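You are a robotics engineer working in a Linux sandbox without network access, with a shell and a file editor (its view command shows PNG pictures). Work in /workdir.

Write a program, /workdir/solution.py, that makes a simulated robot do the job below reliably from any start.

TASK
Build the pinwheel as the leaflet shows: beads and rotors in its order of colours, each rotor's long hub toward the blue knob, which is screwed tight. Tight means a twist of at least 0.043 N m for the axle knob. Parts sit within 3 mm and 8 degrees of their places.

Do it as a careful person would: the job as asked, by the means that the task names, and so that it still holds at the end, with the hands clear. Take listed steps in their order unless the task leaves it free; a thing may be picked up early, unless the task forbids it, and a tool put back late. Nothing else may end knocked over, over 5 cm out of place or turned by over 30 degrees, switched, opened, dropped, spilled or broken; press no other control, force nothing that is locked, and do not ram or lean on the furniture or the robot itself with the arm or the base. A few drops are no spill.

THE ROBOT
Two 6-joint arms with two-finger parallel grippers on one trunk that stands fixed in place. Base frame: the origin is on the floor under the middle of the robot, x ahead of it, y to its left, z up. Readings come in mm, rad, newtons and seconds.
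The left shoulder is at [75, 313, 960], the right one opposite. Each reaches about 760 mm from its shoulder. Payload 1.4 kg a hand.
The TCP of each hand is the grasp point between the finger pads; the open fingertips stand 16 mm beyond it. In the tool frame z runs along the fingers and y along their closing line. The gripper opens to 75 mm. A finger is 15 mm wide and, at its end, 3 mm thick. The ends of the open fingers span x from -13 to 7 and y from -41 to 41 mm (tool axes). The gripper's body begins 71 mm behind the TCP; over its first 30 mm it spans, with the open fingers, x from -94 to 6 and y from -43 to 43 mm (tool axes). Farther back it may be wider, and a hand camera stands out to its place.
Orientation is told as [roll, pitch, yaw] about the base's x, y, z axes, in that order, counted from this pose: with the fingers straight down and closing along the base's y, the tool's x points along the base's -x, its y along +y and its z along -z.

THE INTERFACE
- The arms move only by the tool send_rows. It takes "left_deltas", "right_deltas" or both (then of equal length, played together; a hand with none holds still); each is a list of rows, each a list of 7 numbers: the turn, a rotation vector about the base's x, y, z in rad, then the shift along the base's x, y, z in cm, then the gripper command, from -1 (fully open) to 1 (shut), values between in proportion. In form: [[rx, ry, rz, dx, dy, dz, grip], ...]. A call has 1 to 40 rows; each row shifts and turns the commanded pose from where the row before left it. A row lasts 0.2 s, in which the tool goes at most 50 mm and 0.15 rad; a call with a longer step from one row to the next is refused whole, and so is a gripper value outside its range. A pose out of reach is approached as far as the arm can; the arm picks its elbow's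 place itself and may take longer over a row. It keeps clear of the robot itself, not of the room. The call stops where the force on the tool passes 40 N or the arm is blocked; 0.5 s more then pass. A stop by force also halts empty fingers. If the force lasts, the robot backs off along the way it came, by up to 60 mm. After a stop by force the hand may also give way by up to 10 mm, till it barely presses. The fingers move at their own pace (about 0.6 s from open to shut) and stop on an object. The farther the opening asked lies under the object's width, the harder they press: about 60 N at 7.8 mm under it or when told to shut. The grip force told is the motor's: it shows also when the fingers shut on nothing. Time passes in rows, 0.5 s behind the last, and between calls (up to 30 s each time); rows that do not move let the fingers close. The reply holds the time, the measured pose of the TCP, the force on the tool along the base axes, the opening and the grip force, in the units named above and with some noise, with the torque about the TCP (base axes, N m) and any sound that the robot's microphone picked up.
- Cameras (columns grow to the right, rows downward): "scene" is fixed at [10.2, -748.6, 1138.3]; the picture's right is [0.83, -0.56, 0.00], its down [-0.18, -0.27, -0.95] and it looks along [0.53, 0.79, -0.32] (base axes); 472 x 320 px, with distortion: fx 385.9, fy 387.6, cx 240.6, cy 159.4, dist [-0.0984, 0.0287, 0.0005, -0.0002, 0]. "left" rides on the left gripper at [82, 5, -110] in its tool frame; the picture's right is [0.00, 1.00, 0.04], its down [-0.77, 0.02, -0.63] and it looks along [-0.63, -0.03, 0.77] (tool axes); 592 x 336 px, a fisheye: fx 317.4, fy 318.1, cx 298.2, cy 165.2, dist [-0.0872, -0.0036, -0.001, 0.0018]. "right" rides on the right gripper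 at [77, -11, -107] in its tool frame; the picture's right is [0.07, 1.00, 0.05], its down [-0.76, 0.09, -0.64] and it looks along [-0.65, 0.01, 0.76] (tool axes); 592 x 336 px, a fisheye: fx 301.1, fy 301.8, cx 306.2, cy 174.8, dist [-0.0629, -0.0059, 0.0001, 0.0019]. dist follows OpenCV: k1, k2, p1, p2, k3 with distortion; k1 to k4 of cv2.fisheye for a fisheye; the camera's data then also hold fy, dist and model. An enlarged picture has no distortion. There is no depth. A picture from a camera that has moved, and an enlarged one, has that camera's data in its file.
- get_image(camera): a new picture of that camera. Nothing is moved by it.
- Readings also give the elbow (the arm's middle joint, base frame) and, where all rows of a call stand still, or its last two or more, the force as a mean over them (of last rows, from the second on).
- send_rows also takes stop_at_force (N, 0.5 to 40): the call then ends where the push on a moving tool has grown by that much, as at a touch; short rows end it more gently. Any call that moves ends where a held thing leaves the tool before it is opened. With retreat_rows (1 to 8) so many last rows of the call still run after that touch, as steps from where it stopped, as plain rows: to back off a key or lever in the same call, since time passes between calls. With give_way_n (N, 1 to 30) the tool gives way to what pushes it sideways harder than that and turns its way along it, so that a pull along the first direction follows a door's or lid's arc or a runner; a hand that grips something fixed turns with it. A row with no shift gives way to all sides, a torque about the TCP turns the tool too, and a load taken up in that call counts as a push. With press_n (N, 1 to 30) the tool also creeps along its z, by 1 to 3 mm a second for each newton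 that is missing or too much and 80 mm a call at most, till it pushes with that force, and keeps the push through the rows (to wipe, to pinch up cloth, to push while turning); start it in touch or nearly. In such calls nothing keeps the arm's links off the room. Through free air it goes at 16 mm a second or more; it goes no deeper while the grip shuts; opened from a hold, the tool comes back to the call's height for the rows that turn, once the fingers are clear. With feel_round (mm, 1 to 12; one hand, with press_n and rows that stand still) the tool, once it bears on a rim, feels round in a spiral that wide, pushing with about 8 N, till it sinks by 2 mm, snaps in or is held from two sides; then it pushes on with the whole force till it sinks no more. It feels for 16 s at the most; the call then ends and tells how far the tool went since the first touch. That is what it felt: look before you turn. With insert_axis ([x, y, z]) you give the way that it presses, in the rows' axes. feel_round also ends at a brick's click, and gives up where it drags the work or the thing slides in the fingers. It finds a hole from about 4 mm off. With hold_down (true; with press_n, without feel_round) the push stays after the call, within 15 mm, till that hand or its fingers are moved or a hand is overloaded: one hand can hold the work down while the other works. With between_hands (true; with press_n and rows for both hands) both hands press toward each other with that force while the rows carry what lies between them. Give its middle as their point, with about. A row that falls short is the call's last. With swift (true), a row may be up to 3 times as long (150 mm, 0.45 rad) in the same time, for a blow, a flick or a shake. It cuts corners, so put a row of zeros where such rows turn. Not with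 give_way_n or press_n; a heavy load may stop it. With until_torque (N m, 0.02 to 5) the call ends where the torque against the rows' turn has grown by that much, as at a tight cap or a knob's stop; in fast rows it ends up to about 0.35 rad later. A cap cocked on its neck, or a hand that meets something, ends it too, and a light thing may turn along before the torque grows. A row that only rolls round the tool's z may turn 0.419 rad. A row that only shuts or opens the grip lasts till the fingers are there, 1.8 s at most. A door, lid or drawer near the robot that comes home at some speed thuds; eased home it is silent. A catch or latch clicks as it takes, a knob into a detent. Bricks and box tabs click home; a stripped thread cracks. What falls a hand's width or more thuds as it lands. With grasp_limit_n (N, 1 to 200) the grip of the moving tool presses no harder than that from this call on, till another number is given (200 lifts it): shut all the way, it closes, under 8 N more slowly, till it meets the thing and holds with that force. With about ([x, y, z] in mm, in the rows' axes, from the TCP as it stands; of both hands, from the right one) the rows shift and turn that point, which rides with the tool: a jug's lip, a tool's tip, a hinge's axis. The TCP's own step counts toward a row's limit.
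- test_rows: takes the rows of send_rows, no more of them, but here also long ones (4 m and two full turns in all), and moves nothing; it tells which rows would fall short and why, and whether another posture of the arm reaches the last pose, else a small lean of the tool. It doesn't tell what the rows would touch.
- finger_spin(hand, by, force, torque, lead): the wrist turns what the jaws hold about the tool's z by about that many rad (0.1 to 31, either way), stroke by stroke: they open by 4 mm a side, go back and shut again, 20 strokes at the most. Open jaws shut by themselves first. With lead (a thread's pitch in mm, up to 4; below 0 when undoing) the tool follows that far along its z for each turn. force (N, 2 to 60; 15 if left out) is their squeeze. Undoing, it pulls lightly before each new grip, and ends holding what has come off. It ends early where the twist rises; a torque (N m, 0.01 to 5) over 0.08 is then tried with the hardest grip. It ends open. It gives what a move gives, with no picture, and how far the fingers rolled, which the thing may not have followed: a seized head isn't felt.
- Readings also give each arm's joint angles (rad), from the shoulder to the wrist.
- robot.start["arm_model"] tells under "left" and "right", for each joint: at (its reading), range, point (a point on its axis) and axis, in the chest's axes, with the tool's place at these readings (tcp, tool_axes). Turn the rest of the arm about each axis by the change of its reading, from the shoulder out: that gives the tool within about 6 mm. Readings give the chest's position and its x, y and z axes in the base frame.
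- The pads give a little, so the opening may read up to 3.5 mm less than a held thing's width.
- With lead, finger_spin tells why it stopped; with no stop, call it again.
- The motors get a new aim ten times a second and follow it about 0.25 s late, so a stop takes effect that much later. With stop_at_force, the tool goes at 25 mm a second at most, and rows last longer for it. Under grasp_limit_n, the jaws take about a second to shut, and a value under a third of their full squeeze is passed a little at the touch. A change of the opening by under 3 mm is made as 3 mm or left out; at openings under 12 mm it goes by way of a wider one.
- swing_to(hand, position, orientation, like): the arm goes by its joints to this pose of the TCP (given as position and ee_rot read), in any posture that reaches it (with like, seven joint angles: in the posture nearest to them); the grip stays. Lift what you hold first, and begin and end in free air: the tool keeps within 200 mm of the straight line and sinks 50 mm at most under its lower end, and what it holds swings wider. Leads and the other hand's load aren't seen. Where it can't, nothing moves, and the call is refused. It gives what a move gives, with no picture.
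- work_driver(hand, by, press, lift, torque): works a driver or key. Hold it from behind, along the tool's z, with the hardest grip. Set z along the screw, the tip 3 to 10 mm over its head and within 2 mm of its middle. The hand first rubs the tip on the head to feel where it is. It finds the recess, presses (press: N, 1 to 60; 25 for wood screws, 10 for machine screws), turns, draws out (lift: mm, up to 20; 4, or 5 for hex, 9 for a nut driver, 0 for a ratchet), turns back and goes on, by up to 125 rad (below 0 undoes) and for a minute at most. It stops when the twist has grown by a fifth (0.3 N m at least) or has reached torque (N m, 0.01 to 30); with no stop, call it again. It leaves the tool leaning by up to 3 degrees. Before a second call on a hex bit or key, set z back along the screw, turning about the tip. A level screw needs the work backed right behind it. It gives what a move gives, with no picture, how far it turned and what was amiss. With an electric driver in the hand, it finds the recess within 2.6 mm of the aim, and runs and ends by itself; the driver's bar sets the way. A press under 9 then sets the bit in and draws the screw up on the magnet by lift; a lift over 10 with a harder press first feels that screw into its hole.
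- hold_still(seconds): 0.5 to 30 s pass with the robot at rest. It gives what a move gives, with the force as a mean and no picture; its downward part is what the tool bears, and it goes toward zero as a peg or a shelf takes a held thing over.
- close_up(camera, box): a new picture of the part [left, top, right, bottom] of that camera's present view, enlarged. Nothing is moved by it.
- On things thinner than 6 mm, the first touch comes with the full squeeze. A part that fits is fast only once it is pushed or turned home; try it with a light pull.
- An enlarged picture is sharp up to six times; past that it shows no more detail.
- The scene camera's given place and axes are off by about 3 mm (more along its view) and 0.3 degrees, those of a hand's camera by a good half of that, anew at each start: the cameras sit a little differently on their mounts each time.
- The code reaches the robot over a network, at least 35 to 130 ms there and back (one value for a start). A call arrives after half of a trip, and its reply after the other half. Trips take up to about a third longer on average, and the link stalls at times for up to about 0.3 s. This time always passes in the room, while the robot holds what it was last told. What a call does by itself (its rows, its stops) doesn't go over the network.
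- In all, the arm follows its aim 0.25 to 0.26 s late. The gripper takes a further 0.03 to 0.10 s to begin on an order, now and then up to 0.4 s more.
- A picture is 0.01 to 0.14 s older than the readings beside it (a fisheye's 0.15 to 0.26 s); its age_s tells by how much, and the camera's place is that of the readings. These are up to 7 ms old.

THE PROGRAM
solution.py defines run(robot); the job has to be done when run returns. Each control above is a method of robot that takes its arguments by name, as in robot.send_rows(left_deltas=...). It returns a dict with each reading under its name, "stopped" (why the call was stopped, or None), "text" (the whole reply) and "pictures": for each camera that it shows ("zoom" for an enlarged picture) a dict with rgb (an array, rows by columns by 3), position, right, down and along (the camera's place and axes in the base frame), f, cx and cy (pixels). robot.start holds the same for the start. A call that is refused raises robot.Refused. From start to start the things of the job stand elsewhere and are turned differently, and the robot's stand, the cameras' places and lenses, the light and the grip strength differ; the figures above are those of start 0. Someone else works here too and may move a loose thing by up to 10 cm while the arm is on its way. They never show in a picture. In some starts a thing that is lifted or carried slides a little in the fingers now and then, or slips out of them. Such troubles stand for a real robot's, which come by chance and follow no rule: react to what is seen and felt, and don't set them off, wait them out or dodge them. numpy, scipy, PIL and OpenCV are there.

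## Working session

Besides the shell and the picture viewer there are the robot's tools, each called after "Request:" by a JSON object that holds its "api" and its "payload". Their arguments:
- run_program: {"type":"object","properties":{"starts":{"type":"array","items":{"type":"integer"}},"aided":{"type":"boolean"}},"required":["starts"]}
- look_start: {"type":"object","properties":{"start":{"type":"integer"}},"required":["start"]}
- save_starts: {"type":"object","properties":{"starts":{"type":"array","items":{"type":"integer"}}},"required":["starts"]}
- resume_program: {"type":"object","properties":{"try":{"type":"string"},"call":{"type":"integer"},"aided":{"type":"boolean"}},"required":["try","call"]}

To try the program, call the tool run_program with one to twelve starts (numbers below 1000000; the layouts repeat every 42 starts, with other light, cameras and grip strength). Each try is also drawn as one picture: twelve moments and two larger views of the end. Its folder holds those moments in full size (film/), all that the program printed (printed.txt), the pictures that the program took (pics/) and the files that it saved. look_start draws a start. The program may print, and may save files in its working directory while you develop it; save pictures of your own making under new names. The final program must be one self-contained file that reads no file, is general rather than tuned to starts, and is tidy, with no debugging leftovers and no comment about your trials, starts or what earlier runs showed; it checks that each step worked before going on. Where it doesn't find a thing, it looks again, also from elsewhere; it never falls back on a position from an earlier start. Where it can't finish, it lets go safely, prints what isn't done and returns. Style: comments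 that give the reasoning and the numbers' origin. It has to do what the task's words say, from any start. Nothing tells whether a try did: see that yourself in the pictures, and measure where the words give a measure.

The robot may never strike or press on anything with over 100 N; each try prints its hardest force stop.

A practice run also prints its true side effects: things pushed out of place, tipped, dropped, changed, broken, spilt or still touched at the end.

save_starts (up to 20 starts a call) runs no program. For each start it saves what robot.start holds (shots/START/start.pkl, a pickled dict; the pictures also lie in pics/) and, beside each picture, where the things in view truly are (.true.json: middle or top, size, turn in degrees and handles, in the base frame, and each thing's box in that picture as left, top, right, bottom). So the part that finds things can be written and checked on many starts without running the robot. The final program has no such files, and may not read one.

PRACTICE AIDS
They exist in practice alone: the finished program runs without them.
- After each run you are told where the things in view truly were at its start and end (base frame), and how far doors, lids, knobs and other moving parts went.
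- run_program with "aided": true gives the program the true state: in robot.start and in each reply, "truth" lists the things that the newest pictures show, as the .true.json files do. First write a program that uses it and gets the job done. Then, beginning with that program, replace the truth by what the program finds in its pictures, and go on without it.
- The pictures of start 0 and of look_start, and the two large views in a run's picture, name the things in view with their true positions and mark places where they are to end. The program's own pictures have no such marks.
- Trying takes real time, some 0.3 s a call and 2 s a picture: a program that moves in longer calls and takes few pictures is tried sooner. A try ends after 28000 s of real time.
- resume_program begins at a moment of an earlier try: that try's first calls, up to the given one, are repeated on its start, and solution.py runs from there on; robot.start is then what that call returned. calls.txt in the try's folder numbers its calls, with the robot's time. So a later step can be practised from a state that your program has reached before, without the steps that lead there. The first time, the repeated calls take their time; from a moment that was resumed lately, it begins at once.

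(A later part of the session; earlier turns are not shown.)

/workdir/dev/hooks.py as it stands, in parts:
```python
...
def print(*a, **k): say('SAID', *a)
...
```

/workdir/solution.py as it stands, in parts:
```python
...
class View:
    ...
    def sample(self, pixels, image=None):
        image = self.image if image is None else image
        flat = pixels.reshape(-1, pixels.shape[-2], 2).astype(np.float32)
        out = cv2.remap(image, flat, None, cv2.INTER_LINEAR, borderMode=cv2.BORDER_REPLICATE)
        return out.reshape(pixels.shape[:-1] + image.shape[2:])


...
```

View /tmp/chk.png

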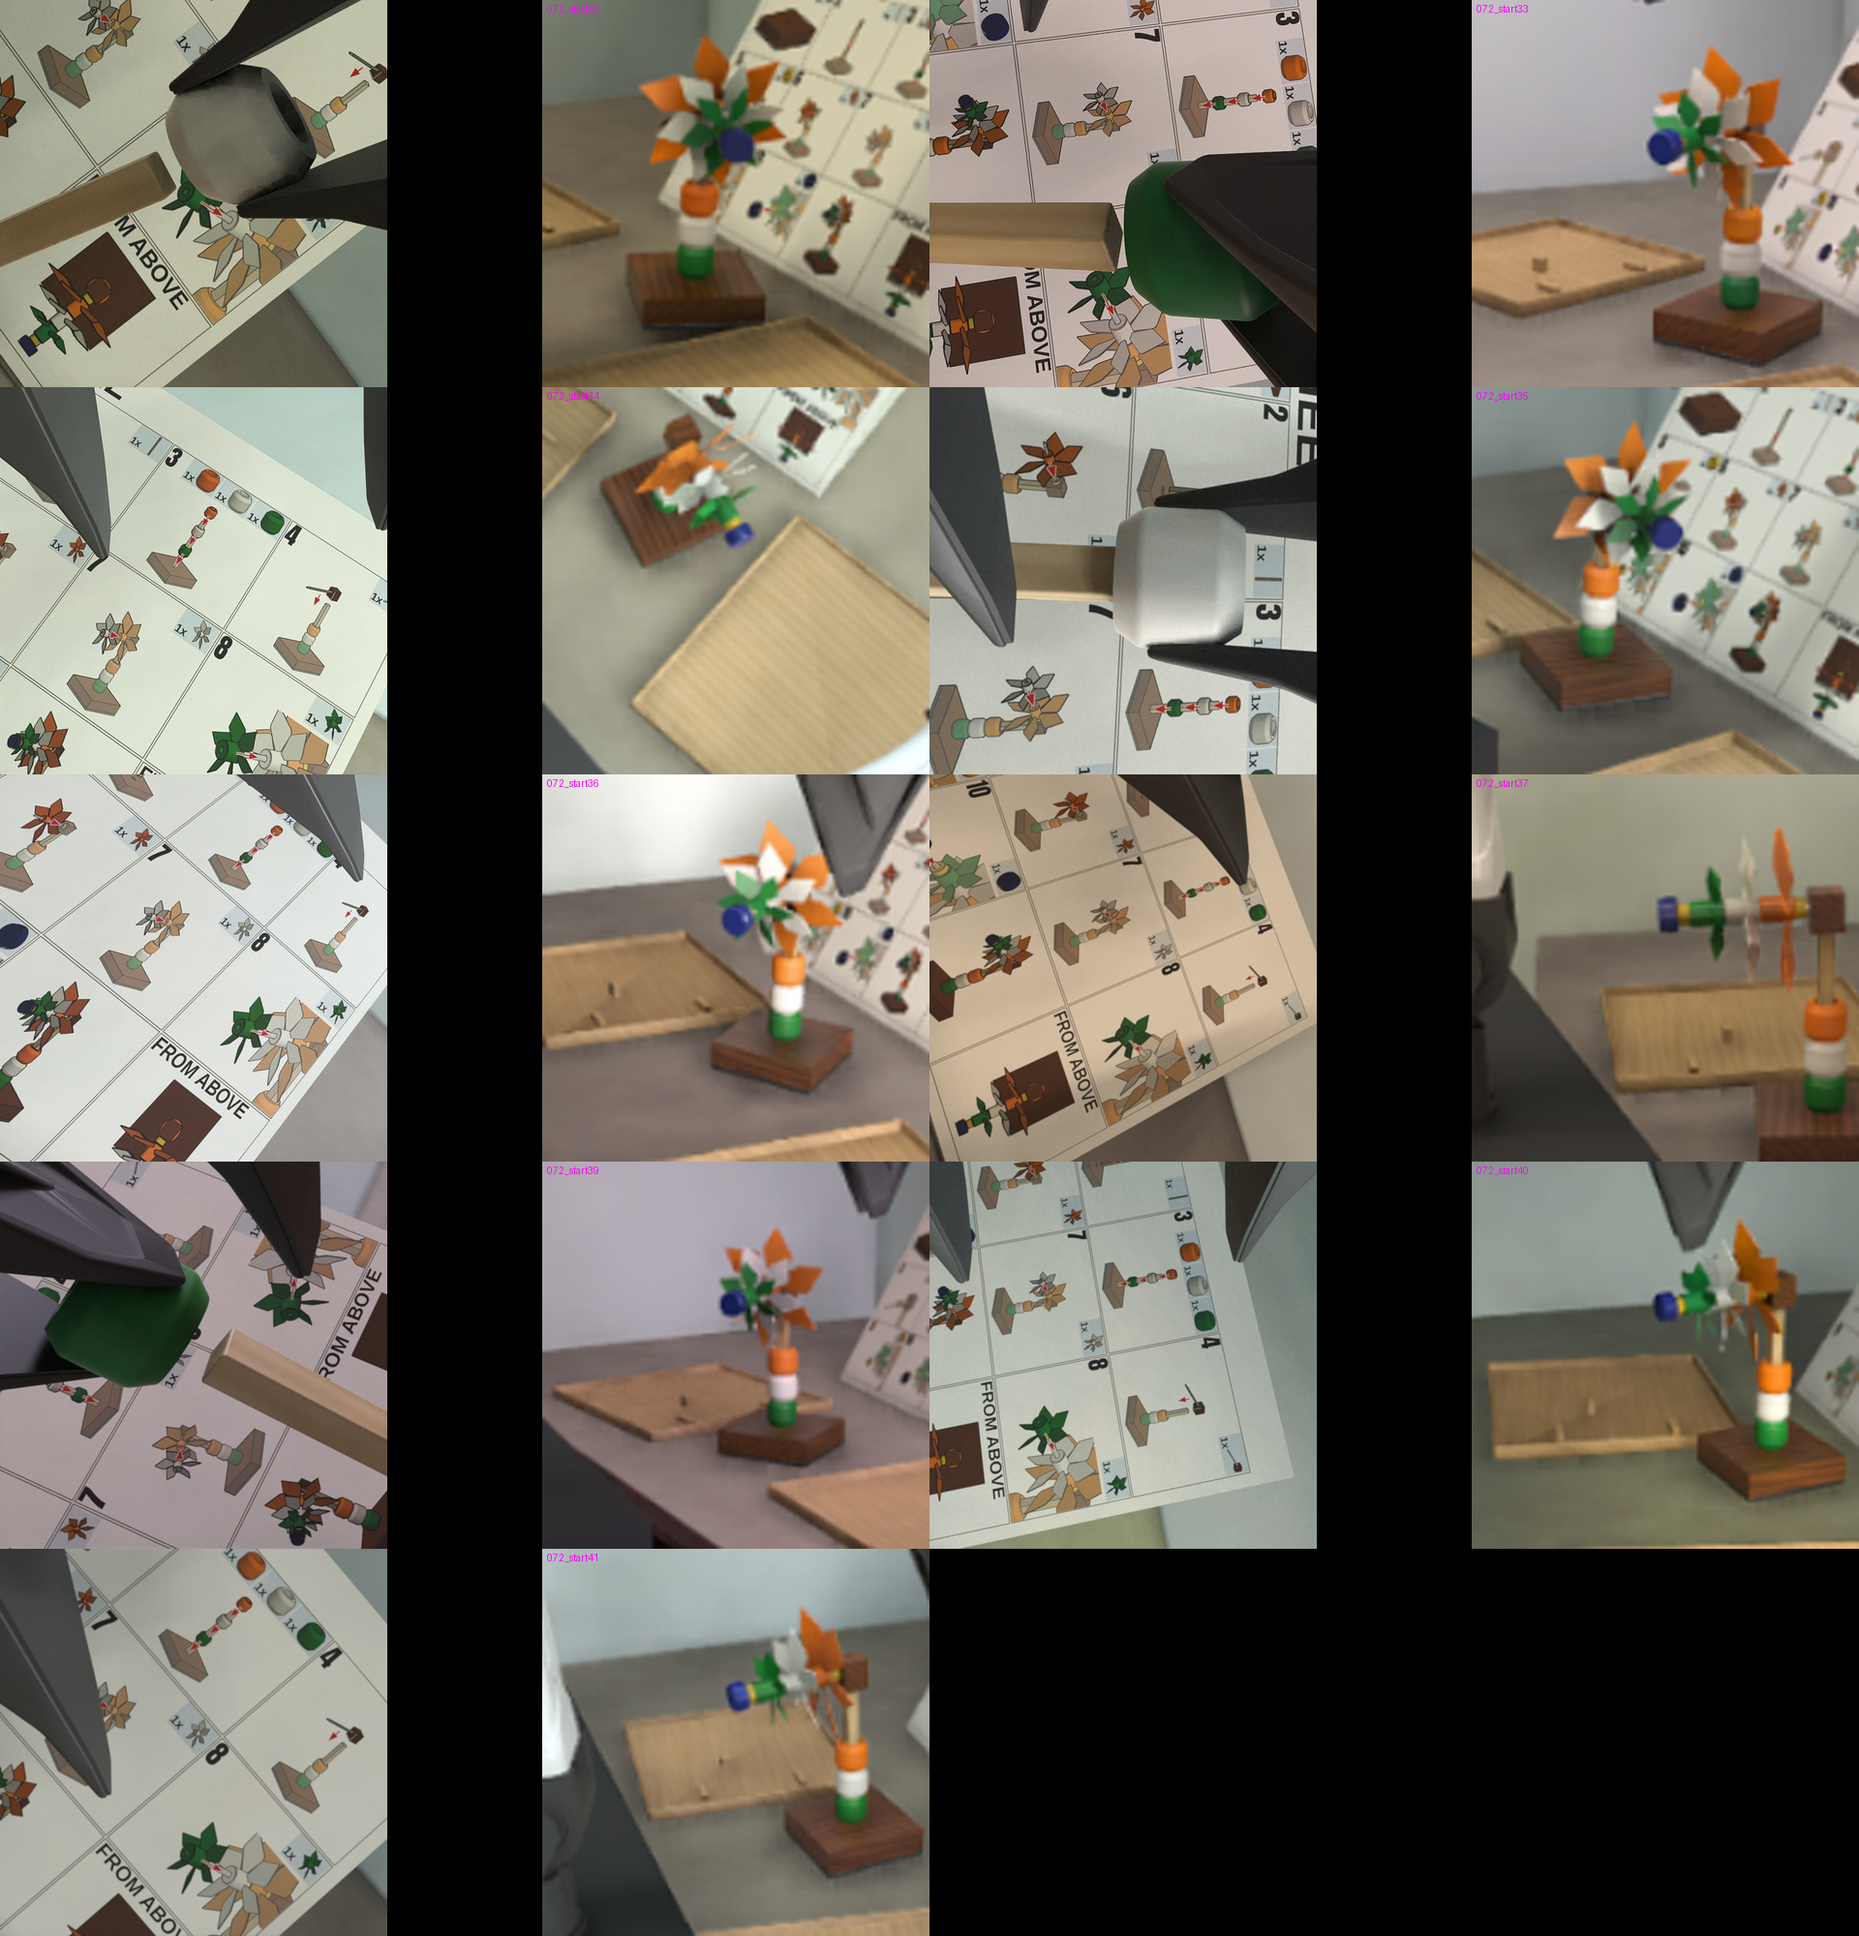

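```bash
cd /workdir && cat /tmp/dry38.txt | tail -25; cp solution.py /tmp/final_073.py; python - <<'E'
import random,glob
tried={int(d.split('start')[1]) for d in glob.glob('/workdir/runs/*_start*') if d.split('start')[1].isdigit()}
print(80 in tried,122 in tried)
r=[s for s in random.sample(range(1000,1000000),14) if s not in tried]
print(r,[s%42 for s in r])
E
```

```text
38 0 [ 338. -217.] ok 36s |sti r1.6 |bea r2.2 |bea r2.6 |bea r2.6 |blo r2.5 |spa l3.7 |rot r1.7 l3.4 |rot r1.1 l2.6 |rot r1.0 l2.3 |spa l4.1 |kno r1.6 l2.9 arc -65 65
False False
[343818, 284454, 295773, 970326, 772779, 99264, 228924, 383418, 450954, 62761, 525628, 606349, 983263, 859122] [6, 30, 9, 0, 21, 18, 24, 0, 0, 13, 40, 37, 1, 12]
```

Request:
{"api": "run_program", "payload": {"starts": [80,122,343818,284454,295773,970326]}}

```text
start 80: the program ran to its end; ended at 543 s after 259 calls; force stops 0; side effects: none; picture: runs/074_start80/film.png
truly, at the start (base frame, mm): pinwheel foot middle [338.0, -217.0, 749.0], turned -106.0 degrees; square stick middle [353.0, -43.0, 749.0], turned 88.0 degrees; axle block middle [367.0, -1.0, 756.0], turned 82.0 degrees; pinwheel rotor middle [314.0, -434.0, 752.0], turned 6.0 degrees; large bead middle [437.0, 66.0, 753.0], turned 164.0 degrees; pinwheel rotor middle [154.0, -525.0, 752.0], turned 45.0 degrees; large bead middle [386.0, 207.0, 748.0], turned 51.0 degrees; pinwheel rotor middle [187.0, -378.0, 752.0], turned 80.0 degrees; large bead middle [231.0, 209.0, 748.0], turned 72.0 degrees; axle spacer middle [204.0, 15.0, 738.0], turned 117.0 degrees; axle spacer middle [334.0, 68.0, 743.0], turned 63.0 degrees; axle knob middle [220.0, -600.0, 746.0], turned 177.0 degrees; stick parts tray middle [364.0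, 24.0, 744.0], turned -98.0 degrees; rotor tray middle [246.0, -478.0, 742.0], turned -104.0 degrees; pinwheel leaflet middle [640.0, -229.0, 866.0], turned -90.0 degrees
truly, at the end (base frame, mm): pinwheel foot middle [338.0, -217.0, 749.0], turned -106.0 degrees; square stick middle [353.0, -43.0, 749.0], turned 88.0 degrees; axle block middle [367.0, -1.0, 756.0], turned 82.0 degrees; pinwheel rotor middle [314.0, -434.0, 752.0], turned 6.0 degrees; large bead middle [437.0, 66.0, 753.0], turned 164.0 degrees; pinwheel rotor middle [154.0, -525.0, 752.0], turned 45.0 degrees; large bead middle [386.0, 207.0, 748.0], turned 51.0 degrees; pinwheel rotor middle [187.0, -378.0, 752.0], turned 80.0 degrees; large bead middle [231.0, 209.0, 748.0], turned 72.0 degrees; axle spacer middle [204.0, 15.0, 738.0], turned 117.0 degrees; axle spacer middle [334.0, 68.0, 743.0], turned 63.0 degrees; axle knob middle [220.0, -600.0, 746.0], turned 177.0 degrees; rotor tray middle [246.0, -478.0, 742.0], turned -104.0 degrees; pinwheel leaflet middle [640.0, -229.0, 866.0], turned -90.0 degrees; stick parts tray middle [364.0, 24.0, 744.0], turned -98.0 degrees
The pinwheel isn't finished: not found: white rotor. Fitted so far: nothing; all other parts are still to be fitted.

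start 122: the program ran to its end; ended at 555 s after 266 calls; force stops 0; side effects: none; picture: runs/074_start122/film.png
truly, at the start (base frame, mm): pinwheel foot middle [338.0, -217.0, 749.0], turned -106.0 degrees; square stick middle [353.0, -43.0, 749.0], turned 88.0 degrees; axle block middle [367.0, -1.0, 756.0], turned 82.0 degrees; pinwheel rotor middle [314.0, -434.0, 752.0], turned 6.0 degrees; large bead middle [437.0, 66.0, 753.0], turned 164.0 degrees; pinwheel rotor middle [154.0, -525.0, 752.0], turned 45.0 degrees; large bead middle [386.0, 207.0, 748.0], turned 51.0 degrees; pinwheel rotor middle [187.0, -378.0, 752.0], turned 80.0 degrees; large bead middle [231.0, 209.0, 748.0], turned 72.0 degrees; axle spacer middle [204.0, 15.0, 738.0], turned 117.0 degrees; axle spacer middle [334.0, 68.0, 743.0], turned 63.0 degrees; axle knob middle [220.0, -600.0, 746.0], turned 177.0 degrees; stick parts tray middle [364.0, 24.0, 744.0], turned -98.0 degrees; rotor tray middle [246.0, -478.0, 742.0], turned -104.0 degrees; pinwheel leaflet middle [640.0, -229.0, 866.0], turned -90.0 degrees
truly, at the end (base frame, mm): pinwheel foot middle [338.0, -217.0, 749.0], turned -106.0 degrees; square stick middle [353.0, -43.0, 749.0], turned 88.0 degrees; axle block middle [367.0, -1.0, 756.0], turned 82.0 degrees; pinwheel rotor middle [314.0, -434.0, 752.0], turned 6.0 degrees; large bead middle [373.0, 71.0, 753.0], turned 166.0 degrees; pinwheel rotor middle [154.0, -525.0, 752.0], turned 45.0 degrees; large bead middle [386.0, 207.0, 748.0], turned 51.0 degrees; pinwheel rotor middle [187.0, -378.0, 752.0], turned 80.0 degrees; large bead middle [231.0, 209.0, 748.0], turned 72.0 degrees; axle spacer middle [334.0, 68.0, 743.0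], turned 63.0 degrees; axle knob middle [220.0, -600.0, 746.0], turned 177.0 degrees; rotor tray middle [246.0, -478.0, 742.0], turned -104.0 degrees; pinwheel leaflet middle [640.0, -229.0, 866.0], turned -90.0 degrees; stick parts tray middle [364.0, 24.0, 744.0], turned -98.0 degrees
The pinwheel isn't finished: not found: white rotor. Fitted so far: nothing; all other parts are still to be fitted.

start 343818: the program ran to its end; ended at 1849 s after 773 calls; force stops 0; side effects: none; picture: runs/074_start343818/film.png
truly, at the start (base frame, mm): pinwheel foot middle [553.0, -158.0, 747.0], turned -84.0 degrees; square stick middle [528.0, 5.0, 747.0], turned 97.0 degrees; axle block middle [505.0, 89.0, 751.0], turned -66.0 degrees; pinwheel rotor middle [515.0, -352.0, 749.0], turned 35.0 degrees; large bead middle [690.0, 176.0, 746.0], turned -150.0 degrees; pinwheel rotor middle [385.0, -504.0, 749.0], turned -55.0 degrees; large bead middle [552.0, 285.0, 746.0], turned -25.0 degrees; pinwheel rotor middle [373.0, -317.0, 749.0], turned 144.0 degrees; large bead middle [421.0, 297.0, 746.0], turned 3.0 degrees; axle spacer middle [503.0, 37.0, 741.0], turned 50.0 degrees; axle spacer middle [373.0, 98.0, 736.0], turned 180.0 degrees; axle knob middle [570.0, -444.0, 743.0], turned -75.0 degrees; stick parts tray middle [519.0, 107.0, 742.0], turned -93.0 degrees; rotor tray middle [464.0, -415.0, 739.0], turned -92.0 degrees
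truly, at the end (base frame, mm): pinwheel foot middle [550.0, -158.0, 747.0], turned -84.0 degrees; square stick middle [548.0, -160.0, 830.0], turned 96.0 degrees; axle block middle [496.0, -166.0, 916.0], turned -84.0 degrees; pinwheel rotor middle [511.0, -165.0, 919.0], turned 92.0 degrees; large bead middle [548.0, -159.0, 835.0], turned -127.0 degrees; pinwheel rotor middle [487.0, -167.0, 918.0], turned -82.0 degrees; large bead middle [548.0, -159.0, 806.0], turned -106.0 degrees; pinwheel rotor middle [462.0, -169.0, 917.0], turned -84.0 degrees; large bead middle [548.0, -159.0, 777.0], turned -40.0 degrees; axle spacer middle [445.0, -171.0, 916.0], turned 125.0 degrees; axle knob middle [434.0, -172.0, 916.0], turned 135.0 degrees; rotor tray middle [464.0, -415.0, 739.0], turned -92.0 degrees; stick parts tray middle [519.0, 107.0, 742.0], turned -93.0 degrees
The pinwheel is built and its knob is tight.

start 284454: the program ran to its end; ended at 1908 s after 832 calls; force stops 0; side effects: none; picture: runs/074_start284454/film.png
truly, at the start (base frame, mm): pinwheel foot middle [499.0, -291.0, 762.0], turned -6.0 degrees; square stick middle [482.0, -101.0, 761.0], turned 89.0 degrees; axle block middle [478.0, -50.0, 766.0], turned 66.0 degrees; pinwheel rotor middle [436.0, -494.0, 764.0], turned 78.0 degrees; large bead middle [709.0, 67.0, 761.0], turned -166.0 degrees; pinwheel rotor middle [311.0, -584.0, 764.0], turned -9.0 degrees; large bead middle [361.0, 151.0, 761.0], turned -166.0 degrees; pinwheel rotor middle [311.0, -438.0, 764.0], turned 64.0 degrees; large bead middle [353.0, 81.0, 761.0], turned -180.0 degrees; axle spacer middle [389.0, -23.0, 756.0], turned -144.0 degrees; axle spacer middle [429.0, 34.0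, 756.0], turned -98.0 degrees; axle knob middle [421.0, -677.0, 758.0], turned 49.0 degrees; rotor tray middle [358.0, -537.0, 754.0], turned -105.0 degrees; stick parts tray middle [498.0, -20.0, 756.0], turned -102.0 degrees
truly, at the end (base frame, mm): pinwheel foot middle [499.0, -290.0, 762.0], turned -7.0 degrees; square stick middle [500.0, -289.0, 843.0], turned -7.0 degrees; axle block middle [508.0, -238.0, 926.0], turned 172.0 degrees; pinwheel rotor middle [506.0, -254.0, 929.0], turned 175.0 degrees; large bead middle [500.0, -289.0, 847.0], turned 96.0 degrees; pinwheel rotor middle [509.0, -229.0, 928.0], turned -3.0 degrees; large bead middle [500.0, -289.0, 819.0], turned -154.0 degrees; pinwheel rotor middle [512.0, -205.0, 927.0], turned -8.0 degrees; large bead middle [499.0, -290.0, 791.0], turned -157.0 degrees; axle spacer middle [504.0, -270.0, 930.0], turned 150.0 degrees; axle spacer middle [514.0, -189.0, 926.0], turned -5.0 degrees; axle knob middle [516.0, -178.0, 926.0], turned 171.0 degrees; rotor tray middle [358.0, -537.0, 754.0], turned -105.0 degrees
The pinwheel is built and its knob is tight.

start 295773: the program ran to its end; ended at 1790 s after 755 calls; force stops 0; side effects: none; picture: runs/074_start295773/film.png
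truly, at the start (base frame, mm): pinwheel foot middle [560.0, -10.0, 756.0], turned -159.0 degrees; square stick middle [448.0, 166.0, 758.0], turned -97.0 degrees; axle block middle [424.0, 236.0, 760.0], turned -103.0 degrees; pinwheel rotor middle [506.0, -226.0, 758.0], turned 169.0 degrees; large bead middle [520.0, 288.0, 760.0], turned -46.0 degrees; pinwheel rotor middle [400.0, -365.0, 758.0], turned 51.0 degrees; large bead middle [453.0, 340.0, 760.0], turned -61.0 degrees; pinwheel rotor middle [371.0, -236.0, 758.0], turned 64.0 degrees; large bead middle [419.0, 430.0, 755.0], turned -176.0 degrees; axle spacer middle [355.0, 305.0, 750.0], turned -11.0 degrees; axle spacer middle [323.0, 210.0, 750.0], turned 165.0 degrees; axle knob middle [522.0, -345.0, 752.0], turned -135.0 degrees; stick parts tray middle [431.0, 252.0, 750.0], turned -88.0 degrees; rotor tray middle [462.0, -280.0, 748.0], turned -77.0 degrees
truly, at the end (base frame, mm): pinwheel foot middle [560.0, -10.0, 756.0], turned -159.0 degrees; square stick middle [559.0, -11.0, 842.0], turned -69.0 degrees; axle block middle [509.0, -32.0, 931.0], turned -69.0 degrees; pinwheel rotor middle [524.0, -26.0, 934.0], turned 111.0 degrees; large bead middle [559.0, -12.0, 847.0], turned -153.0 degrees; pinwheel rotor middle [500.0, -35.0, 933.0], turned -85.0 degrees; large bead middle [560.0, -11.0, 817.0], turned -163.0 degrees; pinwheel rotor middle [476.0, -45.0, 931.0], turned 107.0 degrees; large bead middle [561.0, -11.0, 787.0], turned 157.0 degrees; axle spacer middle [459.0, -51.0, 930.0], turned 94.0 degrees; axle knob middle [449.0, -55.0, 930.0], turned -71.0 degrees; rotor tray middle [462.0, -280.0, 748.0], turned -77.0 degrees; stick parts tray middle [431.0, 254.0,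 750.0], turned -89.0 degrees
The pinwheel is built and its knob is tight.

start 970326: the program ran to its end; ended at 1871 s after 788 calls; force stops 0; side effects: none; picture: runs/074_start970326/film.png
truly, at the start (base frame, mm): pinwheel foot middle [577.0, -6.0, 760.0], turned -73.0 degrees; square stick middle [519.0, 154.0, 761.0], turned 106.0 degrees; axle block middle [531.0, 223.0, 763.0], turned -85.0 degrees; pinwheel rotor middle [562.0, -191.0, 763.0], turned 127.0 degrees; large bead middle [682.0, 378.0, 759.0], turned 26.0 degrees; pinwheel rotor middle [450.0, -319.0, 763.0], turned 27.0 degrees; large bead middle [543.0, 331.0, 764.0], turned 100.0 degrees; pinwheel rotor middle [414.0, -187.0, 763.0], turned 144.0 degrees; large bead middle [535.0, 425.0, 759.0], turned -146.0 degrees; axle spacer middle [489.0, 265.0, 754.0], turned 93.0 degrees; axle spacer middle [415.0, 263.0, 754.0], turned 145.0 degrees; axle knob middle [570.0, -360.0, 757.0], turned -179.0 degrees; rotor tray middle [518.0, -262.0, 752.0], turned -84.0 degrees; stick parts tray middle [523.0, 246.0, 754.0], turned -85.0 degrees
truly, at the end (base frame, mm): pinwheel foot middle [577.0, -6.0, 760.0], turned -73.0 degrees; square stick middle [576.0, -8.0, 844.0], turned -163.0 degrees; axle block middle [525.0, -24.0, 932.0], turned -73.0 degrees; pinwheel rotor middle [541.0, -19.0, 935.0], turned -69.0 degrees; large bead middle [576.0, -8.0, 849.0], turned -29.0 degrees; pinwheel rotor middle [517.0, -27.0, 933.0], turned -76.0 degrees; large bead middle [577.0, -7.0, 820.0], turned -32.0 degrees; pinwheel rotor middle [492.0, -34.0, 932.0], turned -71.0 degrees; large bead middle [577.0, -7.0, 790.0], turned -169.0 degrees; axle spacer middle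 [558.0, -14.0, 936.0], turned -46.0 degrees; axle spacer middle [475.0, -39.0, 931.0], turned 109.0 degrees; axle knob middle [465.0, -42.0, 931.0], turned -79.0 degrees; rotor tray middle [518.0, -262.0, 752.0], turned -84.0 degrees; stick parts tray middle [523.0, 246.0, 754.0], turned -85.0 degrees
the green rotor isn't where it was; starting that step afresh
The pinwheel is built and its knob is tight.
```

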